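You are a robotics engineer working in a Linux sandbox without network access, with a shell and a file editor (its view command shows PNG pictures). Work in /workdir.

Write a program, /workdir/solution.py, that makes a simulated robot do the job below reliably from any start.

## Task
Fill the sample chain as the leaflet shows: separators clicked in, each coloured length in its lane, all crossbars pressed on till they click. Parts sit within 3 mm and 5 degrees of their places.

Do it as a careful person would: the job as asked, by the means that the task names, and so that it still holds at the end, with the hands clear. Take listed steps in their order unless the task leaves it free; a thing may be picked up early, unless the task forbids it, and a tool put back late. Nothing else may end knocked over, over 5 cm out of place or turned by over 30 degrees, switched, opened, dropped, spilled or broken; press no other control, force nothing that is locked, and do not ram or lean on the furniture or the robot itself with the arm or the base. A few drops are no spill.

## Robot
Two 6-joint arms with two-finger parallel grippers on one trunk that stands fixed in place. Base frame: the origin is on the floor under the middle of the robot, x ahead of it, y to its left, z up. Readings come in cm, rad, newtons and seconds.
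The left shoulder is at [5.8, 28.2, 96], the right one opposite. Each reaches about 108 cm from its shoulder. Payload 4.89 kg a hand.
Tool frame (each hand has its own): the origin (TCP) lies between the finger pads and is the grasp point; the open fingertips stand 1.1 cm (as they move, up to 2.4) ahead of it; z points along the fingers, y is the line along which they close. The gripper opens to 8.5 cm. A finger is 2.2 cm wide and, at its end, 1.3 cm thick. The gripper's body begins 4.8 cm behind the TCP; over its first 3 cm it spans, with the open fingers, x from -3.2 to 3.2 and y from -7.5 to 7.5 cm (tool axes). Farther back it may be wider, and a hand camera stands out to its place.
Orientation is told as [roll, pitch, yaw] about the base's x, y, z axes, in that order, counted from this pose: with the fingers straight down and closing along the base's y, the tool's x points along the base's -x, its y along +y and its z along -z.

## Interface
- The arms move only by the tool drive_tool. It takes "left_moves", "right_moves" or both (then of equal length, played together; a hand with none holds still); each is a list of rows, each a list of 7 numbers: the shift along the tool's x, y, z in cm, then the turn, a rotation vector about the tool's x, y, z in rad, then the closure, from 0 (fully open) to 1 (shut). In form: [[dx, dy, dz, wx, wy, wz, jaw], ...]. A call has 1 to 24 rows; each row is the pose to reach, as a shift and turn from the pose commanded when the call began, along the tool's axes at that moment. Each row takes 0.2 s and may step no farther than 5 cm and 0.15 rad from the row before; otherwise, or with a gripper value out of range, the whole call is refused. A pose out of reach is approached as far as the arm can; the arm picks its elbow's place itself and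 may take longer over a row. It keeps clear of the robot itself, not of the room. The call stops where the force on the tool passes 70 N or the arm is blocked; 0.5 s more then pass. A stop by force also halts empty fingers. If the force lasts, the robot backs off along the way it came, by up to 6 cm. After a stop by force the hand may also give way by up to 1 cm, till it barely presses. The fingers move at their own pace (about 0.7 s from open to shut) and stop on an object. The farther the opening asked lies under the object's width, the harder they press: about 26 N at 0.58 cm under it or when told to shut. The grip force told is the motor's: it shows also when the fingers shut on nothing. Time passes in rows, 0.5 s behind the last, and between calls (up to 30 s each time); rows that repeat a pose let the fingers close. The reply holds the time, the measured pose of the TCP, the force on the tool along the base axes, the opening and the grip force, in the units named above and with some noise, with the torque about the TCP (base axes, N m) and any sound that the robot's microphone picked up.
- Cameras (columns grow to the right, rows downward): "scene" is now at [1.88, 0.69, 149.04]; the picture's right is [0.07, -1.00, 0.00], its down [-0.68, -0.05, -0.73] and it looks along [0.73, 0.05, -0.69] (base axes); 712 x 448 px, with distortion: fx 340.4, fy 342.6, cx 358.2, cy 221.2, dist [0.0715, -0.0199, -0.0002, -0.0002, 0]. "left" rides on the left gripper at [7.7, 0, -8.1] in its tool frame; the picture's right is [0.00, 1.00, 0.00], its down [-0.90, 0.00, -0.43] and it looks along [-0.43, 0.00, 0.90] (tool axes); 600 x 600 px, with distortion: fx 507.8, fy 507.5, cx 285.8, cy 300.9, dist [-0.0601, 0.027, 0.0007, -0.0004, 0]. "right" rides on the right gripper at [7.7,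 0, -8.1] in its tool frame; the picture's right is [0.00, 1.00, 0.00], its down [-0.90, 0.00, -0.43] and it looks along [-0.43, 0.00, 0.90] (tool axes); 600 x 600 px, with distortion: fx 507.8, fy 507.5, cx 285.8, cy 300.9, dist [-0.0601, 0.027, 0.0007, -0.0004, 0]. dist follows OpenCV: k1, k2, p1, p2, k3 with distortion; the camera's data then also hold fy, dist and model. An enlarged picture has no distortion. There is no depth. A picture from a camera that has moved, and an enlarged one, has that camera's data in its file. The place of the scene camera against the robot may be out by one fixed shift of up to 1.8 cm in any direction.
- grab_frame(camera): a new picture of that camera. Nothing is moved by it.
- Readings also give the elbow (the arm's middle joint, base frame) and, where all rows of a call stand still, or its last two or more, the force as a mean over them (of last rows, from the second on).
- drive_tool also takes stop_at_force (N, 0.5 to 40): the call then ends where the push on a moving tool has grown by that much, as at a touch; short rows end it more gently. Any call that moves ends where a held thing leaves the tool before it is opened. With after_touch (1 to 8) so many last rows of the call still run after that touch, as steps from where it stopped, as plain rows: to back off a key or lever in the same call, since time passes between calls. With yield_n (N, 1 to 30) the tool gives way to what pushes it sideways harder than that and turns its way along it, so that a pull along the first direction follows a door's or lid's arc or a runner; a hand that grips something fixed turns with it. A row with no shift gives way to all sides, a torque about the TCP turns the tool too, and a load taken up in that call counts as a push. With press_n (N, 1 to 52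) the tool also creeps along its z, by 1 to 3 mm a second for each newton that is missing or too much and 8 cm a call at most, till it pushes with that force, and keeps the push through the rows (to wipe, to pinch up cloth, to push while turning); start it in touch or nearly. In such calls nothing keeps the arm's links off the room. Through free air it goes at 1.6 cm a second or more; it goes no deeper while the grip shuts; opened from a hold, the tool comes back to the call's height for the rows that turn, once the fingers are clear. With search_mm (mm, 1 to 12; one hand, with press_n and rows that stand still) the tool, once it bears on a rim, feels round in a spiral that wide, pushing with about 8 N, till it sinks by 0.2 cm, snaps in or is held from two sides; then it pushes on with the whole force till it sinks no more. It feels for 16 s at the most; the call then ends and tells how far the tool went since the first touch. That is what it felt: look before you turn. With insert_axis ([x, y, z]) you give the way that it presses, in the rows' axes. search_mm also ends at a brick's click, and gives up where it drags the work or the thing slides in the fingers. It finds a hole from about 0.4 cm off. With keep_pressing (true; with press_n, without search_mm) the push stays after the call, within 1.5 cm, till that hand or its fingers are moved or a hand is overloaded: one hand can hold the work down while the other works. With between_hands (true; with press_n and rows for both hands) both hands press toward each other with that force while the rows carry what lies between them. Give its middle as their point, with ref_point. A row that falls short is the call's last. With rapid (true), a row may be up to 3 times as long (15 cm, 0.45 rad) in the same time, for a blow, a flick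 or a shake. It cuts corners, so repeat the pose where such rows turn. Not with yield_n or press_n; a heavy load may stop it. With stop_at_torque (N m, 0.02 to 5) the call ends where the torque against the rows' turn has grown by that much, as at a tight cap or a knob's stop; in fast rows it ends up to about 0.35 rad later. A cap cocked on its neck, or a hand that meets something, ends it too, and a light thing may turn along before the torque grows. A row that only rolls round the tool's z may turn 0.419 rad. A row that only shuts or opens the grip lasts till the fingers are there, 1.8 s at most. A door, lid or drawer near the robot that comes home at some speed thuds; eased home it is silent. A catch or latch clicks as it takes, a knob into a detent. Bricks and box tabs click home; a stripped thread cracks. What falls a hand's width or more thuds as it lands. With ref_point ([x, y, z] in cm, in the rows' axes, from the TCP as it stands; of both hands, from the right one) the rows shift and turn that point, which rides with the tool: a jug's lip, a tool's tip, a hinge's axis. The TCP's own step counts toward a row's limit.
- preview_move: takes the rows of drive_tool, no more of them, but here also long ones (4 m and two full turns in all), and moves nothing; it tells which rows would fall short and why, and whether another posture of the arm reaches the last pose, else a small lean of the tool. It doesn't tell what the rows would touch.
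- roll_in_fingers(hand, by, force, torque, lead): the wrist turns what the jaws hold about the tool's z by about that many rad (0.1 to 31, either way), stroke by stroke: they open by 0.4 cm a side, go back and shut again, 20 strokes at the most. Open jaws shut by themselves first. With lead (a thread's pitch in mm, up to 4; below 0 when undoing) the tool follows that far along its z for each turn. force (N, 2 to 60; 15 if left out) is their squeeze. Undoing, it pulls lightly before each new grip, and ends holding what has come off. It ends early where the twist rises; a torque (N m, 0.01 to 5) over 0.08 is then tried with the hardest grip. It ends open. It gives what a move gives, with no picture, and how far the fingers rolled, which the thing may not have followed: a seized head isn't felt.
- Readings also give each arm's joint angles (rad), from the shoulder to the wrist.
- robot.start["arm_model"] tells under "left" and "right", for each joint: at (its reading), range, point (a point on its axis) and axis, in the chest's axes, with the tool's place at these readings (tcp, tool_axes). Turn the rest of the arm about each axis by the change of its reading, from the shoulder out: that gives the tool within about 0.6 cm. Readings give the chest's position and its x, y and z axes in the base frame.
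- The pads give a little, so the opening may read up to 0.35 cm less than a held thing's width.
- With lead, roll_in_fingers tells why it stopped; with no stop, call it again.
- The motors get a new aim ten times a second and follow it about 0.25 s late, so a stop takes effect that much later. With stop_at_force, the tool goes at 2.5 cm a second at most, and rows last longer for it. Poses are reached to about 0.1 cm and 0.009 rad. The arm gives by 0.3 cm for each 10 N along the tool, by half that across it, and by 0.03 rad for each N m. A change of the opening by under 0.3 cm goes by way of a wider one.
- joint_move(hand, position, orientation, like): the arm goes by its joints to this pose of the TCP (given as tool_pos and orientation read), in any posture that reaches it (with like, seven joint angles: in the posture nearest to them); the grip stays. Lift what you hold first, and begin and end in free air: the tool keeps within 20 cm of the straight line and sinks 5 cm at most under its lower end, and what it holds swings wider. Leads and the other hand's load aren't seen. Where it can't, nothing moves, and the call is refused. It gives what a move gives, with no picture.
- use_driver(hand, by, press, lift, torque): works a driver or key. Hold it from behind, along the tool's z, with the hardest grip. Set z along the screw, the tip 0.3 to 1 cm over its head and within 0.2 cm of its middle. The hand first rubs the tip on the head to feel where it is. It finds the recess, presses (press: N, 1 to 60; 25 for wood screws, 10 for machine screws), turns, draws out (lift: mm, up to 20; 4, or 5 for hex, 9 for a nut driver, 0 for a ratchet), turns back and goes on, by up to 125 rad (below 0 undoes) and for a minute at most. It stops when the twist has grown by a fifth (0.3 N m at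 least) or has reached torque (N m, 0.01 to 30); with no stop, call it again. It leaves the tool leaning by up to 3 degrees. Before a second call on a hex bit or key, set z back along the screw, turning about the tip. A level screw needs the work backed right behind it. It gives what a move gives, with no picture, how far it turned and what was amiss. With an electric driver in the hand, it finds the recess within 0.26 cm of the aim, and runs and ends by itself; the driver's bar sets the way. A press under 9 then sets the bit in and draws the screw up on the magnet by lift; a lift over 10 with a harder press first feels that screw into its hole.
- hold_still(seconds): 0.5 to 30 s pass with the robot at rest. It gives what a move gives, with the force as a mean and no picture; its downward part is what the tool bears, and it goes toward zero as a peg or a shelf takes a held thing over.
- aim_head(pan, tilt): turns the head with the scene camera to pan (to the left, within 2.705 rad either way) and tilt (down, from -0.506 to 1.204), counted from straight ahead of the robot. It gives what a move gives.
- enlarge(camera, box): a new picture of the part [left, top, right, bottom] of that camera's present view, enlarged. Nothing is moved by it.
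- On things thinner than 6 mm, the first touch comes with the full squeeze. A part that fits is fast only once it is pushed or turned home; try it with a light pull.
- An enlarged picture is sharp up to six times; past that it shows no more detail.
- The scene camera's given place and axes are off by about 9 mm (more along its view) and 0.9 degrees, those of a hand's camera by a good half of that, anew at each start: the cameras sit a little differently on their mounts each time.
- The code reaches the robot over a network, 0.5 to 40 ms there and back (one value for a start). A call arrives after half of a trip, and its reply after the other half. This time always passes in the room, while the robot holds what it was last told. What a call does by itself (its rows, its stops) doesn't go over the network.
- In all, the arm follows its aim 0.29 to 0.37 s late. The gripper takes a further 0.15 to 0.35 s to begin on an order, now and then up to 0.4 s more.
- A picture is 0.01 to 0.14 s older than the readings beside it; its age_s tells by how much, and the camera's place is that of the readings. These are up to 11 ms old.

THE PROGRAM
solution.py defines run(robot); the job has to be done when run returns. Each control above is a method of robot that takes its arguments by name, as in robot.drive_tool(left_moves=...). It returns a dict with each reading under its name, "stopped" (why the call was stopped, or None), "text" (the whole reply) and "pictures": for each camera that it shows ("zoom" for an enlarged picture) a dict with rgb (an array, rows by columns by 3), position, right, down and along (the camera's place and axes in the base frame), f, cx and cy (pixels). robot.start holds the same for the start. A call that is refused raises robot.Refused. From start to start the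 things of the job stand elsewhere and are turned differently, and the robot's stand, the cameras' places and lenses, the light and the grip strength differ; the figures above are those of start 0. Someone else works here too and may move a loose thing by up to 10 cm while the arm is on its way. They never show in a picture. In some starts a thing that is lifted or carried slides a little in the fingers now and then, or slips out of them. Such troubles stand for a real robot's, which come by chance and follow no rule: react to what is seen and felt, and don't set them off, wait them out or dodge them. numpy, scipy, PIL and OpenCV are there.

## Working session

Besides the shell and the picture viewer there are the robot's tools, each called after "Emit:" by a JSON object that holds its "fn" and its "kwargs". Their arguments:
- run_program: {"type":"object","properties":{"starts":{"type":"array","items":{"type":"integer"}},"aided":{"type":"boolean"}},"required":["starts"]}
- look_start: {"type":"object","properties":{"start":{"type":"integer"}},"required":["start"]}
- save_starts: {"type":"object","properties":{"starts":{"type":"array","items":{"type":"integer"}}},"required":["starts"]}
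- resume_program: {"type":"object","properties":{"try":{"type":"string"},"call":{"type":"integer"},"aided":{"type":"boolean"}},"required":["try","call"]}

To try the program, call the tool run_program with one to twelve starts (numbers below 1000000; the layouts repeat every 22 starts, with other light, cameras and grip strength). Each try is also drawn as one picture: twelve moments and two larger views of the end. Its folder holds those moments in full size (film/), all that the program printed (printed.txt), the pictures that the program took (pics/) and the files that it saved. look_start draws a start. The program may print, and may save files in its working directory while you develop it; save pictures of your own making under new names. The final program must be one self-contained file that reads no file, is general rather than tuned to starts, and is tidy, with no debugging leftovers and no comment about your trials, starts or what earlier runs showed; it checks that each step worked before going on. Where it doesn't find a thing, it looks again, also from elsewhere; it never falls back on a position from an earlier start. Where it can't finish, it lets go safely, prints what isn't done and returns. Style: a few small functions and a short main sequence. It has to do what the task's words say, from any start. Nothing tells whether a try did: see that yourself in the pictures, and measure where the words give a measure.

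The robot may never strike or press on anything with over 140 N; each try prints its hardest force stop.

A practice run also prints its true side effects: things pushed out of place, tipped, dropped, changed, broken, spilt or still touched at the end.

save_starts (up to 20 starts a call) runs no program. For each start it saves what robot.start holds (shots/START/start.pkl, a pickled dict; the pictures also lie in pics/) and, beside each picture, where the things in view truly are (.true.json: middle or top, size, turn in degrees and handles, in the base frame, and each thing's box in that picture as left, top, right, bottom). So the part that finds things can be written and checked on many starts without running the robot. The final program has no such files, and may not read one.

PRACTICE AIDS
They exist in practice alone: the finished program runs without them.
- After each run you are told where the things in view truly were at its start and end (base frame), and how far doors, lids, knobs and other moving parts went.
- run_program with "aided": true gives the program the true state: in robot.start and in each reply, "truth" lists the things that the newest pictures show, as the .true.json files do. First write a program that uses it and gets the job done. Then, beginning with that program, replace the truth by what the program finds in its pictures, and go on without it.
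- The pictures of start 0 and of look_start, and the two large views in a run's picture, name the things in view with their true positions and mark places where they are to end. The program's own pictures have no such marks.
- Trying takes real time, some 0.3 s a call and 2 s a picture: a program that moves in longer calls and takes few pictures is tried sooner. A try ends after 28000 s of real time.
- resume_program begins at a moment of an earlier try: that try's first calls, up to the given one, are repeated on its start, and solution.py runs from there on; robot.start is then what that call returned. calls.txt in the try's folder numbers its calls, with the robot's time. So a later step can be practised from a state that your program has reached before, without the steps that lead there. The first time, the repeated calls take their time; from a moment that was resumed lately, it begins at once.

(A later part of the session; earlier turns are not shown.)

Emit:
{"fn": "run_program", "kwargs": {"starts": [64,65,66,67,68,69,72,73,74,78], "aided": true}}

```text
start 64: the program ran to its end; ended at 2359 s after 851 calls; force stops 0; side effects: none; picture: runs/024_start64/film.png
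truly, at the start (base frame, cm): orange servo cable sample middle [90.9, -8.0, 76.2], turned -94.0 degrees; blue air hose sample middle [98.1, -8.5, 76.0], turned -94.0 degrees; grey control cable sample middle [94.5, -8.3, 76.1], turned -94.0 degrees; green encoder cable sample middle [87.4, -7.8, 76.0], turned -94.0 degrees; separator middle [68.9, 19.4, 76.3], turned -109.0 degrees; separator middle [67.1, 14.1, 76.3], turned -109.0 degrees; separator middle [73.1, 18.0, 76.3], turned -109.0 degrees; separator middle [71.3, 12.7, 76.3], turned -109.0 degrees; separator middle [77.4, 16.5, 76.3], turned -109.0 degrees; separator middle [75.6, 11.2, 76.3], turned -109.0 degrees; crossbar middle [67.1, -43.2, 75.4], turned 32.0 degrees; crossbar middle [75.2, -48.7, 75.7], turned 2.0 degrees; crossbar middle [64.0, -20.6, 74.6], turned 0.0 degrees; crossbar middle [89.8, -34.1, 74.6], turned -168.0 degrees; crossbar middle [86.5, -52.3, 75.6], turned -158.0 degrees; separator stand middle [72.2, 15.3, 74.6], turned -109.0 degrees
truly, at the end (base frame, cm): orange servo cable sample middle [90.9, -8.0, 76.2], turned -94.0 degrees; blue air hose sample middle [98.1, -8.5, 76.0], turned -94.0 degrees; grey control cable sample middle [94.5, -8.3, 76.1], turned -94.0 degrees; green encoder cable sample middle [87.4, -7.8, 76.0], turned -94.0 degrees; separator middle [73.5, -20.6, 76.7], turned -90.0 degrees; separator middle [76.1, -20.6, 76.7], turned -90.0 degrees; separator middle [73.5, -9.4, 76.7], turned -90.0 degrees; separator middle [74.6, -38.4, 74.3], turned -178.0 degrees; separator middle [70.9, -20.6, 76.7], turned -89.0 degrees; separator middle [76.1, -9.4, 76.7], turned 90.0 degrees; crossbar middle [67.1, -43.2, 75.4], turned 32.0 degrees; crossbar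 middle [75.2, -48.7, 75.7], turned 2.0 degrees; crossbar middle [64.0, -20.6, 74.6], turned 0.0 degrees; crossbar middle [89.8, -34.1, 74.6], turned -168.0 degrees; crossbar middle [86.5, -52.3, 75.6], turned -158.0 degrees; crossbar stand middle [79.7, -48.5, 74.9], turned -88.0 degrees
654, in run
    try: globals().get('experiment',_run)(r)
         ~~~~~~~~~~~~~~~~~~~~~~~~~~~~~~~~^^^
  File "solution.py", line 1551, in run
    fill(bench)
    ~~~~^^^^^^^
  File "solution.py", line 1533, in fill
    advance(bench)
    ~~~~~~~^^^^^^^
  File "solution.py", line 1592, in w
    pre=before(*a,**k) if before else None
        ~~~~~~^^^^^^^^
  File "solution.py", line 1632, in _adv
    if _time.time()-_T0>_S.get('maxreal',3000): raise RuntimeError('real time (dev)')
                                                ^^^^^^^^^^^^^^^^^^^^^^^^^^^^^^^^^^^^^
RuntimeError: real time (dev)

seated 5 calls 851 retries []

start 65: the program ran to its end; ended at 2088 s after 819 calls; force stops 0; side effects: none; picture: runs/024_start65/film.png
truly, at the start (base frame, cm): orange servo cable sample middle [91.6, -5.4, 76.2], turned -95.0 degrees; blue air hose sample middle [98.8, -6.1, 76.0], turned -95.0 degrees; grey control cable sample middle [95.2, -5.7, 76.1], turned -95.0 degrees; green encoder cable sample middle [88.0, -5.1, 76.0], turned -95.0 degrees; separator middle [78.2, 29.2, 76.3], turned -78.0 degrees; separator middle [79.4, 23.8, 76.3], turned -78.0 degrees; separator middle [82.6, 30.2, 76.3], turned -78.0 degrees; separator middle [83.8, 24.7, 76.3], turned -78.0 degrees; separator middle [87.0, 31.1, 76.3], turned -78.0 degrees; separator middle [88.2, 25.7, 76.3], turned -78.0 degrees; crossbar middle [66.2, -46.1, 74.6], turned 27.0 degrees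; crossbar middle [102.8, -38.7, 74.6], turned 85.0 degrees; crossbar middle [75.3, -36.6, 75.7], turned 158.0 degrees; crossbar middle [83.1, -37.0, 75.7], turned -5.0 degrees; crossbar middle [74.2, -27.6, 74.6], turned 76.0 degrees; crossbar stand middle [78.7, -36.7, 74.9], turned -95.0 degrees
truly, at the end (base frame, cm): orange servo cable sample middle [91.6, -5.4, 76.2], turned -95.0 degrees; blue air hose sample middle [98.8, -6.1, 76.0], turned -95.0 degrees; grey control cable sample middle [95.2, -5.7, 76.1], turned -95.0 degrees; green encoder cable sample middle [88.0, -5.1, 76.0], turned -95.0 degrees; separator middle [70.9, 0.6, 76.7], turned 90.0 degrees; separator middle [70.9, -10.6, 76.7], turned -90.0 degrees; separator middle [76.1, -10.6, 76.7], turned -90.0 degrees; separator middle [76.1, 0.6, 76.7], turned 90.0 degrees; separator middle [73.5, 0.6, 76.7], turned -90.0 degrees; separator middle [73.5, -10.6, 76.7], turned -90.0 degrees; crossbar middle [66.2, -46.1, 74.6], turned 27.0 degrees; crossbar middle [102.8, -38.7, 74.6], turned 85.0 degrees; crossbar middle [75.3, -36.6, 75.7], turned 158.0 degrees; crossbar middle [83.1, -37.0, 75.7], turned -5.0 degrees; crossbar middle [74.2, -27.6, 74.6], turned 76.0 degrees
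seated 6 calls 819 retries ['the fingers missed the separator.', 'the fingers missed the separator.', 'the fingers missed the separator.']

start 66: the program ran to its end; ended at 2418 s after 838 calls; force stops 0; side effects: none; picture: runs/024_start66/film.png
truly, at the start (base frame, cm): orange servo cable sample middle [93.2, 15.4, 76.2], turned -79.0 degrees; blue air hose sample middle [102.2, 5.1, 76.0], turned -81.0 degrees; grey control cable sample middle [98.7, 4.5, 76.1], turned -81.0 degrees; green encoder cable sample middle [91.6, 3.4, 76.0], turned -81.0 degrees; separator middle [75.3, 37.9, 76.3], turned -120.0 degrees; separator middle [72.5, 33.1, 76.3], turned -120.0 degrees; separator middle [79.2, 35.7, 76.3], turned -120.0 degrees; separator middle [76.4, 30.8, 76.3], turned -120.0 degrees; separator middle [83.1, 33.4, 76.3], turned -120.0 degrees; separator middle [80.3, 28.6, 76.3], turned -120.0 degrees; crossbar middle [72.5, -27.4, 75.4], turned 19.0 degrees; crossbar middle [102.4, -27.1, 74.6], turned -120.0 degrees; crossbar middle [80.7, -27.0, 75.7], turned 33.0 degrees; crossbar middle [78.2, -8.1, 75.6], turned -2.0 degrees; crossbar middle [88.7, -25.7, 75.7], turned 27.0 degrees; separator stand middle [77.8, 33.2, 74.6], turned -120.0 degrees
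truly, at the end (base frame, cm): orange servo cable sample middle [93.2, 15.4, 76.2], turned -79.0 degrees; blue air hose sample middle [102.2, 5.1, 76.0], turned -81.0 degrees; grey control cable sample middle [98.7, 4.5, 76.1], turned -81.0 degrees; green encoder cable sample middle [91.6, 3.4, 76.0], turned -81.0 degrees; separator middle [75.9, -0.6, 76.7], turned -90.0 degrees; separator middle [93.2, -18.2, 74.3], turned 100.0 degrees; separator middle [78.5, 10.6, 76.7], turned 90.0 degrees; separator middle [81.1, -0.6, 76.7], turned -90.0 degrees; separator middle [78.5, -0.6, 76.7], turned -90.0 degrees; separator middle [81.1, 10.6, 76.7], turned -90.0 degrees; crossbar middle [72.5, -27.4, 75.4], turned 19.0 degrees; crossbar middle [102.4, -27.1, 74.6], turned -120.0 degrees; crossbar middle [80.7, -27.0, 75.7], turned 33.0 degrees; crossbar middle [77.5, -17.0, 74.6], turned -90.0 degrees; crossbar middle [88.7, -25.7, 75.7], turned 27.0 degrees; cable rest middle [96.9, 4.2, 75.0], turned -81.0 degrees
654, in run
    try: globals().get('experiment',_run)(r)
         ~~~~~~~~~~~~~~~~~~~~~~~~~~~~~~~~^^^
  File "solution.py", line 1551, in run
    fill(bench)
    ~~~~^^^^^^^
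  File "solution.py", line 1533, in fill
    advance(bench)
    ~~~~~~~^^^^^^^
  File "solution.py", line 1592, in w
    pre=before(*a,**k) if before else None
        ~~~~~~^^^^^^^^
  File "solution.py", line 1632, in _adv
    if _time.time()-_T0>_S.get('maxreal',3000): raise RuntimeError('real time (dev)')
                                                ^^^^^^^^^^^^^^^^^^^^^^^^^^^^^^^^^^^^^
RuntimeError: real time (dev)

seated 5 calls 838 retries ['the separator slipped out.']

start 67: the program ran to its end; ended at 2024 s after 753 calls; force stops 0; side effects: none; picture: runs/024_start67/film.png
truly, at the start (base frame, cm): orange servo cable sample middle [90.5, -1.3, 76.2], turned -104.0 degrees; blue air hose sample middle [97.5, -3.1, 76.0], turned -104.0 degrees; grey control cable sample middle [94.0, -2.2, 76.1], turned -104.0 degrees; green encoder cable sample middle [87.0, -0.5, 76.0], turned -104.0 degrees; separator middle [81.5, 26.4, 76.3], turned -63.0 degrees; separator middle [84.0, 21.4, 76.3], turned -63.0 degrees; separator middle [85.5, 28.4, 76.3], turned -63.0 degrees; separator middle [88.0, 23.4, 76.3], turned -63.0 degrees; separator middle [89.5, 30.5, 76.3], turned -63.0 degrees; separator middle [92.0, 25.4, 76.3], turned -63.0 degrees; crossbar middle [78.7, -32.5, 75.7], turned -34.0 degrees; crossbar middle [84.7, -37.1, 75.7], turned 166.0 degrees; crossbar middle [64.2, -33.8, 74.6], turned -1.0 degrees; crossbar middle [95.3, -42.0, 75.7], turned 162.0 degrees; crossbar middle [95.0, -25.0, 74.6], turned -61.0 degrees; separator stand middle [86.7, 25.9, 74.6], turned -63.0 degrees
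truly, at the end (base frame, cm): orange servo cable sample middle [90.5, -1.3, 76.2], turned -104.0 degrees; blue air hose sample middle [97.5, -3.1, 76.0], turned -104.0 degrees; grey control cable sample middle [94.0, -2.2, 76.1], turned -104.0 degrees; green encoder cable sample middle [87.0, -0.5, 76.0], turned -104.0 degrees; separator middle [76.1, 0.6, 76.7], turned 90.0 degrees; separator middle [73.5, 0.6, 76.7], turned -89.0 degrees; separator middle [76.1, -10.6, 76.7], turned -90.0 degrees; separator middle [73.5, -10.6, 76.7], turned -90.0 degrees; separator middle [70.9, 0.6, 76.7], turned 90.0 degrees; separator middle [70.9, -10.6, 76.7], turned -90.0 degrees; crossbar middle [78.7, -32.5, 75.7], turned -34.0 degrees; crossbar middle [84.7, -37.1, 75.7], turned 166.0 degrees; crossbar middle [64.2, -33.8, 74.6], turned -1.0 degrees; crossbar middle [95.3, -42.0, 75.7], turned 162.0 degrees; crossbar middle [95.0, -25.0, 74.6], turned -61.0 degrees
seated 6 calls 753 retries []

start 68: the program ran to its end; ended at 2375 s after 932 calls; force stops 0; side effects: none; picture: runs/024_start68/film.png
truly, at the start (base frame, cm): orange servo cable sample middle [72.2, 0.0, 76.4], turned 93.0 degrees; blue air hose sample middle [96.1, 11.2, 76.0], turned -91.0 degrees; grey control cable sample middle [92.5, 11.2, 76.1], turned -91.0 degrees; green encoder cable sample middle [85.3, 11.3, 76.0], turned -91.0 degrees; separator middle [70.5, 35.0, 76.3], turned -86.0 degrees; separator middle [70.9, 29.4, 76.3], turned -86.0 degrees; separator middle [75.0, 35.3, 76.3], turned -86.0 degrees; separator middle [75.4, 29.7, 76.3], turned -86.0 degrees; separator middle [79.5, 35.6, 76.3], turned -86.0 degrees; separator middle [79.9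, 30.0, 76.3], turned -86.0 degrees; crossbar middle [64.1, -15.3, 74.9], turned 176.0 degrees; crossbar middle [76.0, -29.3, 75.7], turned 170.0 degrees; crossbar middle [88.5, -37.5, 74.6], turned 135.0 degrees; crossbar middle [102.2, -23.9, 74.6], turned 110.0 degrees; crossbar middle [88.5, -22.8, 75.5], turned -19.0 degrees; separator stand middle [75.2, 32.5, 74.6], turned -86.0 degrees
truly, at the end (base frame, cm): orange servo cable sample middle [88.6, 43.0, 74.8], turned -180.0 degrees; blue air hose sample middle [96.1, 11.2, 76.0], turned -91.0 degrees; grey control cable sample middle [92.5, 11.2, 76.1], turned -91.0 degrees; green encoder cable sample middle [85.3, 11.3, 76.0], turned -91.0 degrees; separator middle [76.1, 10.6, 76.7], turned -90.0 degrees; separator middle [70.9, 10.6, 76.7], turned 90.0 degrees; separator middle [70.9, -0.6, 76.7], turned -90.0 degrees; separator middle [76.1, -0.6, 76.7], turned -90.0 degrees; separator middle [73.5, 10.6, 76.7], turned -90.0 degrees; separator middle [73.5, -0.6, 76.7], turned -90.0 degrees; crossbar middle [64.1, -15.3, 74.9], turned 176.0 degrees; crossbar middle [76.0, -29.3, 75.7], turned 170.0 degrees; crossbar middle [88.5, -37.5, 74.6], turned 135.0 degrees; crossbar middle [102.2, -23.9, 74.6], turned 110.0 degrees; crossbar middle [88.5, -22.8, 75.5], turned -19.0 degrees
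seated 6 calls 932 retries ['the separator slipped out.', 'the separator has been moved.']

start 69: the program ran to its end; ended at 1915 s after 767 calls; force stops 0; side effects: none; picture: runs/024_start69/film.png
truly, at the start (base frame, cm): orange servo cable sample middle [96.5, 15.6, 76.2], turned -99.0 degrees; blue air hose sample middle [103.6, 14.5, 76.0], turned -99.0 degrees; grey control cable sample middle [100.1, 15.1, 76.1], turned -99.0 degrees; green encoder cable sample middle [93.0, 16.1, 76.0], turned -99.0 degrees; separator middle [71.5, 40.6, 76.3], turned -99.0 degrees; separator middle [70.6, 35.1, 76.3], turned -99.0 degrees; separator middle [76.0, 39.8, 76.3], turned -99.0 degrees; separator middle [75.0, 34.3, 76.3], turned -99.0 degrees; separator middle [80.4, 39.1, 76.3], turned -99.0 degrees; separator middle [79.5, 33.6, 76.3], turned -99.0 degrees; crossbar middle [74.2, -14.7, 74.8], turned -101.0 degrees; crossbar middle [69.9, -37.3, 74.6], turned -153.0 degrees; crossbar middle [81.0, -35.9, 75.2], turned 155.0 degrees; crossbar middle [88.6, -21.0, 75.4], turned 155.0 degrees; crossbar middle [105.8, -10.5, 74.6], turned 3.0 degrees; separator stand middle [75.5, 37.1, 74.6], turned -99.0 degrees
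truly, at the end (base frame, cm): orange servo cable sample middle [96.5, 15.6, 76.2], turned -99.0 degrees; blue air hose sample middle [103.6, 14.5, 76.0], turned -99.0 degrees; grey control cable sample middle [100.1, 15.1, 76.1], turned -99.0 degrees; green encoder cable sample middle [93.0, 16.1, 76.0], turned -99.0 degrees; separator middle [78.5, 10.6, 76.7], turned -90.0 degrees; separator middle [75.9, 10.6, 76.7], turned 90.0 degrees; separator middle [75.9, -0.6, 76.7], turned -90.0 degrees; separator middle [81.1, -0.6, 76.7], turned -90.0 degrees; separator middle [78.5, -0.6, 76.7], turned -90.0 degrees; separator middle [81.1, 10.6, 76.7], turned 90.0 degrees; crossbar middle [74.2, -14.7, 74.8], turned -101.0 degrees; crossbar middle [69.9, -37.3, 74.6], turned -153.0 degrees; crossbar middle [81.0, -35.9, 75.2], turned 155.0 degrees; crossbar middle [88.6, -21.0, 75.4], turned 155.0 degrees; crossbar middle [105.8, -10.5, 74.6], turned 3.0 degrees
seated 6 calls 767 retries []

start 72: the program ran to its end; ended at 2760 s after 1149 calls; force stops 0; side effects: none; picture: runs/024_start72/film.png
truly, at the start (base frame, cm): orange servo cable sample middle [95.4, -12.1, 76.2], turned -86.0 degrees; blue air hose sample middle [102.6, -11.6, 76.0], turned -86.0 degrees; grey control cable sample middle [99.0, -11.8, 76.1], turned -86.0 degrees; green encoder cable sample middle [91.8, -12.3, 76.0], turned -86.0 degrees; separator middle [78.7, 17.9, 76.3], turned -72.0 degrees; separator middle [80.4, 12.6, 76.3], turned -72.0 degrees; separator middle [83.0, 19.3, 76.3], turned -72.0 degrees; separator middle [84.7, 14.0, 76.3], turned -72.0 degrees; separator middle [87.3, 20.7, 76.3], turned -72.0 degrees; separator middle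 [89.0, 15.3, 76.3], turned -72.0 degrees; crossbar middle [77.9, -45.8, 75.7], turned 175.0 degrees; crossbar middle [83.4, -38.4, 75.7], turned 179.0 degrees; crossbar middle [79.8, -22.8, 75.6], turned 1.0 degrees; crossbar middle [72.3, -30.4, 75.2], turned 133.0 degrees; crossbar middle [103.7, -43.6, 74.6], turned 19.0 degrees; separator stand middle [83.8, 16.6, 74.6], turned -72.0 degrees
truly, at the end (base frame, cm): orange servo cable sample middle [95.4, -12.1, 76.2], turned -86.0 degrees; blue air hose sample middle [102.6, -11.6, 76.0], turned -86.0 degrees; grey control cable sample middle [99.0, -11.8, 76.1], turned -86.0 degrees; green encoder cable sample middle [91.8, -12.3, 76.0], turned -86.0 degrees; separator middle [75.9, -15.6, 76.7], turned -90.0 degrees; separator middle [81.1, -15.6, 76.7], turned -90.0 degrees; separator middle [75.9, -4.4, 76.7], turned 91.0 degrees; separator middle [81.1, -4.4, 76.7], turned -89.0 degrees; separator middle [78.5, -15.6, 76.7], turned -90.0 degrees; separator middle [78.5, -4.4, 76.7], turned -90.0 degrees; crossbar middle [77.9, -45.8, 75.7], turned 175.0 degrees; crossbar middle [83.4, -38.4, 75.7], turned 179.0 degrees; crossbar middle [79.8, 28.0, 74.6], turned -91.0 degrees; crossbar middle [73.5, -32.1, 74.6], turned 90.0 degrees; crossbar middle [103.7, -43.6, 74.6], turned 19.0 degrees
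seated 6 calls 1149 retries ['the crossbar slipped out.', 'the fingers missed the separator.', 'the separator slipped out.']

start 73: the program ran to its end; ended at 2109 s after 921 calls; force stops 0; side effects: none; picture: runs/024_start73/film.png
truly, at the start (base frame, cm): orange servo cable sample middle [92.8, 13.6, 76.2], turned -91.0 degrees; blue air hose sample middle [100.0, 13.5, 76.0], turned -91.0 degrees; grey control cable sample middle [96.4, 13.6, 76.1], turned -91.0 degrees; green encoder cable sample middle [89.2, 13.7, 76.0], turned -91.0 degrees; separator middle [69.8, 48.4, 76.3], turned -56.0 degrees; separator middle [73.0, 43.8, 76.3], turned -56.0 degrees; separator middle [73.5, 50.9, 76.3], turned -56.0 degrees; separator middle [76.7, 46.3, 76.3], turned -56.0 degrees; separator middle [77.3, 53.5, 76.3], turned -56.0 degrees; separator middle [80.4, 48.8, 76.3], turned -56.0 degrees; crossbar middle [95.8, -10.7, 74.6], turned -151.0 degrees; crossbar middle [61.5, -6.4, 74.6], turned -5.0 degrees; crossbar middle [81.9, -23.1, 75.7], turned 177.0 degrees; crossbar middle [74.4, -4.5, 75.2], turned -108.0 degrees; crossbar middle [102.3, -20.2, 74.6], turned -92.0 degrees; separator stand middle [75.1, 48.6, 74.6], turned -56.0 degrees
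truly, at the end (base frame, cm): orange servo cable sample middle [92.8, 13.6, 76.2], turned -91.0 degrees; blue air hose sample middle [100.0, 13.5, 76.0], turned -91.0 degrees; grey control cable sample middle [96.4, 13.6, 76.1], turned -91.0 degrees; green encoder cable sample middle [89.2, 13.7, 76.0], turned -91.0 degrees; separator middle [70.9, 20.6, 76.7], turned 89.0 degrees; separator middle [70.9, 9.4, 76.7], turned -90.0 degrees; separator middle [76.1, 9.4, 76.7], turned -90.0 degrees; separator middle [76.1, 20.6, 76.7], turned 90.0 degrees; separator middle [73.5, 20.6, 76.7], turned 91.0 degrees; separator middle [73.5, 9.4, 76.7], turned -90.0 degrees; crossbar middle [95.8, -10.7, 74.6], turned -151.0 degrees; crossbar middle [61.5, -6.4, 74.6], turned -5.0 degrees; crossbar middle [81.9, -23.1, 75.7], turned 177.0 degrees; crossbar middle [76.6, -6.9, 74.6], turned -90.0 degrees; crossbar middle [102.3, -20.2, 74.6], turned -92.0 degrees; separator stand middle [75.1, 48.7, 74.6], turned -56.0 degrees
seated 6 calls 921 retries ['the separator slipped out.', 'the fingers missed the separator.', 'the fingers missed the separator.', 'the fingers missed the separator.', 'the separator slipped out.', 'the fingers missed the separator.']

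start 74: the program ran to its end; ended at 1414 s after 596 calls; force stops 0; side effects: none; picture: runs/024_start74/film.png
truly, at the start (base frame, cm): orange servo cable sample middle [90.3, 1.5, 76.2], turned -104.0 degrees; blue air hose sample middle [97.3, -0.2, 76.0], turned -104.0 degrees; grey control cable sample middle [93.8, 0.6, 76.1], turned -104.0 degrees; green encoder cable sample middle [86.8, 2.3, 76.0], turned -104.0 degrees; separator middle [69.7, 37.4, 76.3], turned -103.0 degrees; separator middle [68.4, 31.9, 76.3], turned -103.0 degrees; separator middle [74.1, 36.4, 76.3], turned -103.0 degrees; separator middle [72.8, 30.9, 76.3], turned -103.0 degrees; separator middle [78.4, 35.4, 76.3], turned -103.0 degrees; separator middle [77.2, 29.9, 76.3], turned -103.0 degrees; crossbar middle [65.8, -24.8, 74.9], turned 91.0 degrees; crossbar middle [98.0, -25.8, 74.6], turned -126.0 degrees; crossbar middle [71.9, -30.1, 75.1], turned -102.0 degrees; crossbar middle [86.1, -41.7, 74.6], turned -113.0 degrees; crossbar middle [87.5, -29.9, 75.7], turned -1.0 degrees; separator stand middle [73.4, 33.6, 74.6], turned -103.0 degrees
truly, at the end (base frame, cm): orange servo cable sample middle [90.3, 1.5, 76.2], turned -104.0 degrees; blue air hose sample middle [97.3, -0.2, 76.0], turned -104.0 degrees; grey control cable sample middle [93.8, 0.6, 76.1], turned -104.0 degrees; green encoder cable sample middle [86.8, 2.3, 76.0], turned -104.0 degrees; separator middle [70.9, 5.6, 76.7], turned -91.0 degrees; separator middle [73.5, -5.6, 76.7], turned -90.0 degrees; separator middle [70.9, -5.6, 76.7], turned -90.0 degrees; separator middle [76.1, -5.6, 76.7], turned -90.0 degrees; separator middle [76.1, 5.6, 76.7],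 turned 90.0 degrees; separator middle [73.5, 5.6, 76.7], turned -90.0 degrees; crossbar middle [65.8, -24.8, 74.9], turned 91.0 degrees; crossbar middle [98.0, -25.8, 74.6], turned -126.0 degrees; crossbar middle [71.9, -30.1, 75.1], turned -102.0 degrees; crossbar middle [86.1, -41.7, 74.6], turned -113.0 degrees; crossbar middle [87.5, -29.9, 75.7], turned -1.0 degrees
seated 6 calls 596 retries []

start 78: the program ran to its end; ended at 2743 s after 1088 calls; force stops 0; side effects: none; picture: runs/024_start78/film.png
truly, at the start (base frame, cm): orange servo cable sample middle [89.2, -6.2, 76.2], turned -101.0 degrees; blue air hose sample middle [96.2, -7.6, 76.0], turned -101.0 degrees; grey control cable sample middle [92.7, -6.9, 76.1], turned -101.0 degrees; green encoder cable sample middle [85.6, -5.5, 76.0], turned -101.0 degrees; separator middle [73.3, 31.4, 76.3], turned -123.0 degrees; separator middle [70.2, 26.7, 76.3], turned -123.0 degrees; separator middle [77.0, 28.9, 76.3], turned -123.0 degrees; separator middle [74.0, 24.2, 76.3], turned -123.0 degrees; separator middle [80.8, 26.5, 76.3], turned -123.0 degrees; separator middle [77.7, 21.8, 76.3], turned -123.0 degrees; crossbar middle [68.5, -36.5, 75.7], turned 8.0 degrees; crossbar middle [74.4, -42.4, 75.6], turned -155.0 degrees; crossbar middle [70.6, -26.2, 74.6], turned 90.0 degrees; crossbar middle [83.6, -48.4, 74.6], turned 149.0 degrees; crossbar middle [93.3, -37.7, 74.9], turned 51.0 degrees; crossbar stand middle [78.9, -37.5, 74.9], turned -81.0 degrees
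truly, at the end (base frame, cm): orange servo cable sample middle [89.2, -6.2, 76.2], turned -101.0 degrees; blue air hose sample middle [96.2, -7.6, 76.0], turned -101.0 degrees; grey control cable sample middle [92.7, -6.9, 76.1], turned -101.0 degrees; green encoder cable sample middle [85.6, -5.5, 76.0], turned -101.0 degrees; separator middle [76.1, 0.6, 76.7], turned 90.0 degrees; separator middle [88.7, 28.4, 74.3], turned 0.0 degrees; separator middle [70.9, -10.6, 76.7], turned -90.0 degrees; separator middle [76.1, -10.6, 76.7], turned -90.0 degrees; separator middle [73.5, -10.6, 76.7], turned 90.0 degrees; separator middle [70.5, 17.0, 75.6], turned 179.0 degrees; crossbar middle [83.6, -48.4, 74.6], turned 149.0 degrees; separator stand middle [75.5, 26.5, 74.6], turned -123.0 degrees; cable rest middle [90.9, -6.5, 75.0], turned -101.0 degrees
654, in run
    try: globals().get('experiment',_run)(r)
         ~~~~~~~~~~~~~~~~~~~~~~~~~~~~~~~~^^^
  File "solution.py", line 1551, in run
    fill(bench)
    ~~~~^^^^^^^
  File "solution.py", line 1533, in fill
    advance(bench)
    ~~~~~~~^^^^^^^
  File "solution.py", line 1592, in w
    pre=before(*a,**k) if before else None
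        ~~~~~~^^^^^^^^
  File "solution.py", line 1632, in _adv
    if _time.time()-_T0>_S.get('maxreal',3000): raise RuntimeError('real time (dev)')
                                                ^^^^^^^^^^^^^^^^^^^^^^^^^^^^^^^^^^^^^
RuntimeError: real time (dev)

seated 4 calls 1088 retries ['the fingers missed the separator.', 'the separator slipped out.', 'the separator slipped out.', 'the fingers missed the separator.', 'the separator slipped out.', 'the separator slipped out.']
```

```bash
cd /workdir && ls && wc -l src/*.py && cat tmp/lg.py
```

```text
dev
pics
runs
shots
solution.py
src
start0
tmp
   96 src/a_core.py
  181 src/b_things.py
  217 src/c_pictures.py
  184 src/d_arms.py
   91 src/e_chain.py
  184 src/f_parts.py
  123 src/g_plan.py
  133 src/h_bench.py
  292 src/i_actions.py
   57 src/z_main.py
 1558 total
import sys,re
# lg.py run from to : condensed log
run=sys.argv[1]; lo=int(sys.argv[2]) if len(sys.argv)>2 else 0; hi=int(sys.argv[3]) if len(sys.argv)>3 else 1e9; n=0; out=[]
for l in open(f'/workdir/runs/{run}/log.txt'):
    m=re.match(r'\s*#(\d+)',l); n=int(m[1]) if m else n
    if not lo<=n<=hi: continue
    l=re.sub(r'\s+',' ',l.strip()).replace('separator','sep').replace('[ ','[').replace(' ]',']')
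    if 'ADVANCE' in l or 'candidate' in l or ' find ' in l or 'let_go' in l or 'check_sockets' in l or 'calibrated' in l: continue
    if re.match(r'#\d+ t\d+ ',l):
        if 'press_n' in l: l='#%d press %s'%(n,'SNAP' if 'snap' in l else re.search(r'load (\[.*?\])',l)[1] if 'load [' in l else '')
        elif len(sys.argv)>4 or 'left the' in l: l=re.sub(r"\{.*?\}|stopped in row|the commanded.*|t\d+ ",'',l)[:110]
        else: continue
    if ' measure ' in l:
        l=re.sub(r' moved .*?s T:',' ',l); l=re.sub(r'yaw -?[\d.]+ tilt','t',l).replace('measure ','M')
        if float(re.search(r'sup ([\d.]+)',l)[1])<.3: l='#%d M-'%n
    if ' PICK ' in l: l=re.sub(r'from \(.*?\)|held \[.*?\]','',l).replace('yaw ','').replace(' xz 0.00 yz 0.00','').replace(' xz -0.00 yz 0.00','')
    if ' pick fit ' in l: l='fit '+re.search(r'sup ([\d.]+)',l)[1]+' '+(re.search(r'T:err (\[.*?\])',l) or ['',''])[1]
    if ' grip' in l: l=re.sub(r'held.*','',l)
    if re.match(r'#\d+ (PICK|DRAG|M)|Trying|Stopped|Not in|The ',l) and l[-2:]!='M-': out.append('\n')
    out.append(l+' ')
print(''.join(out))
```

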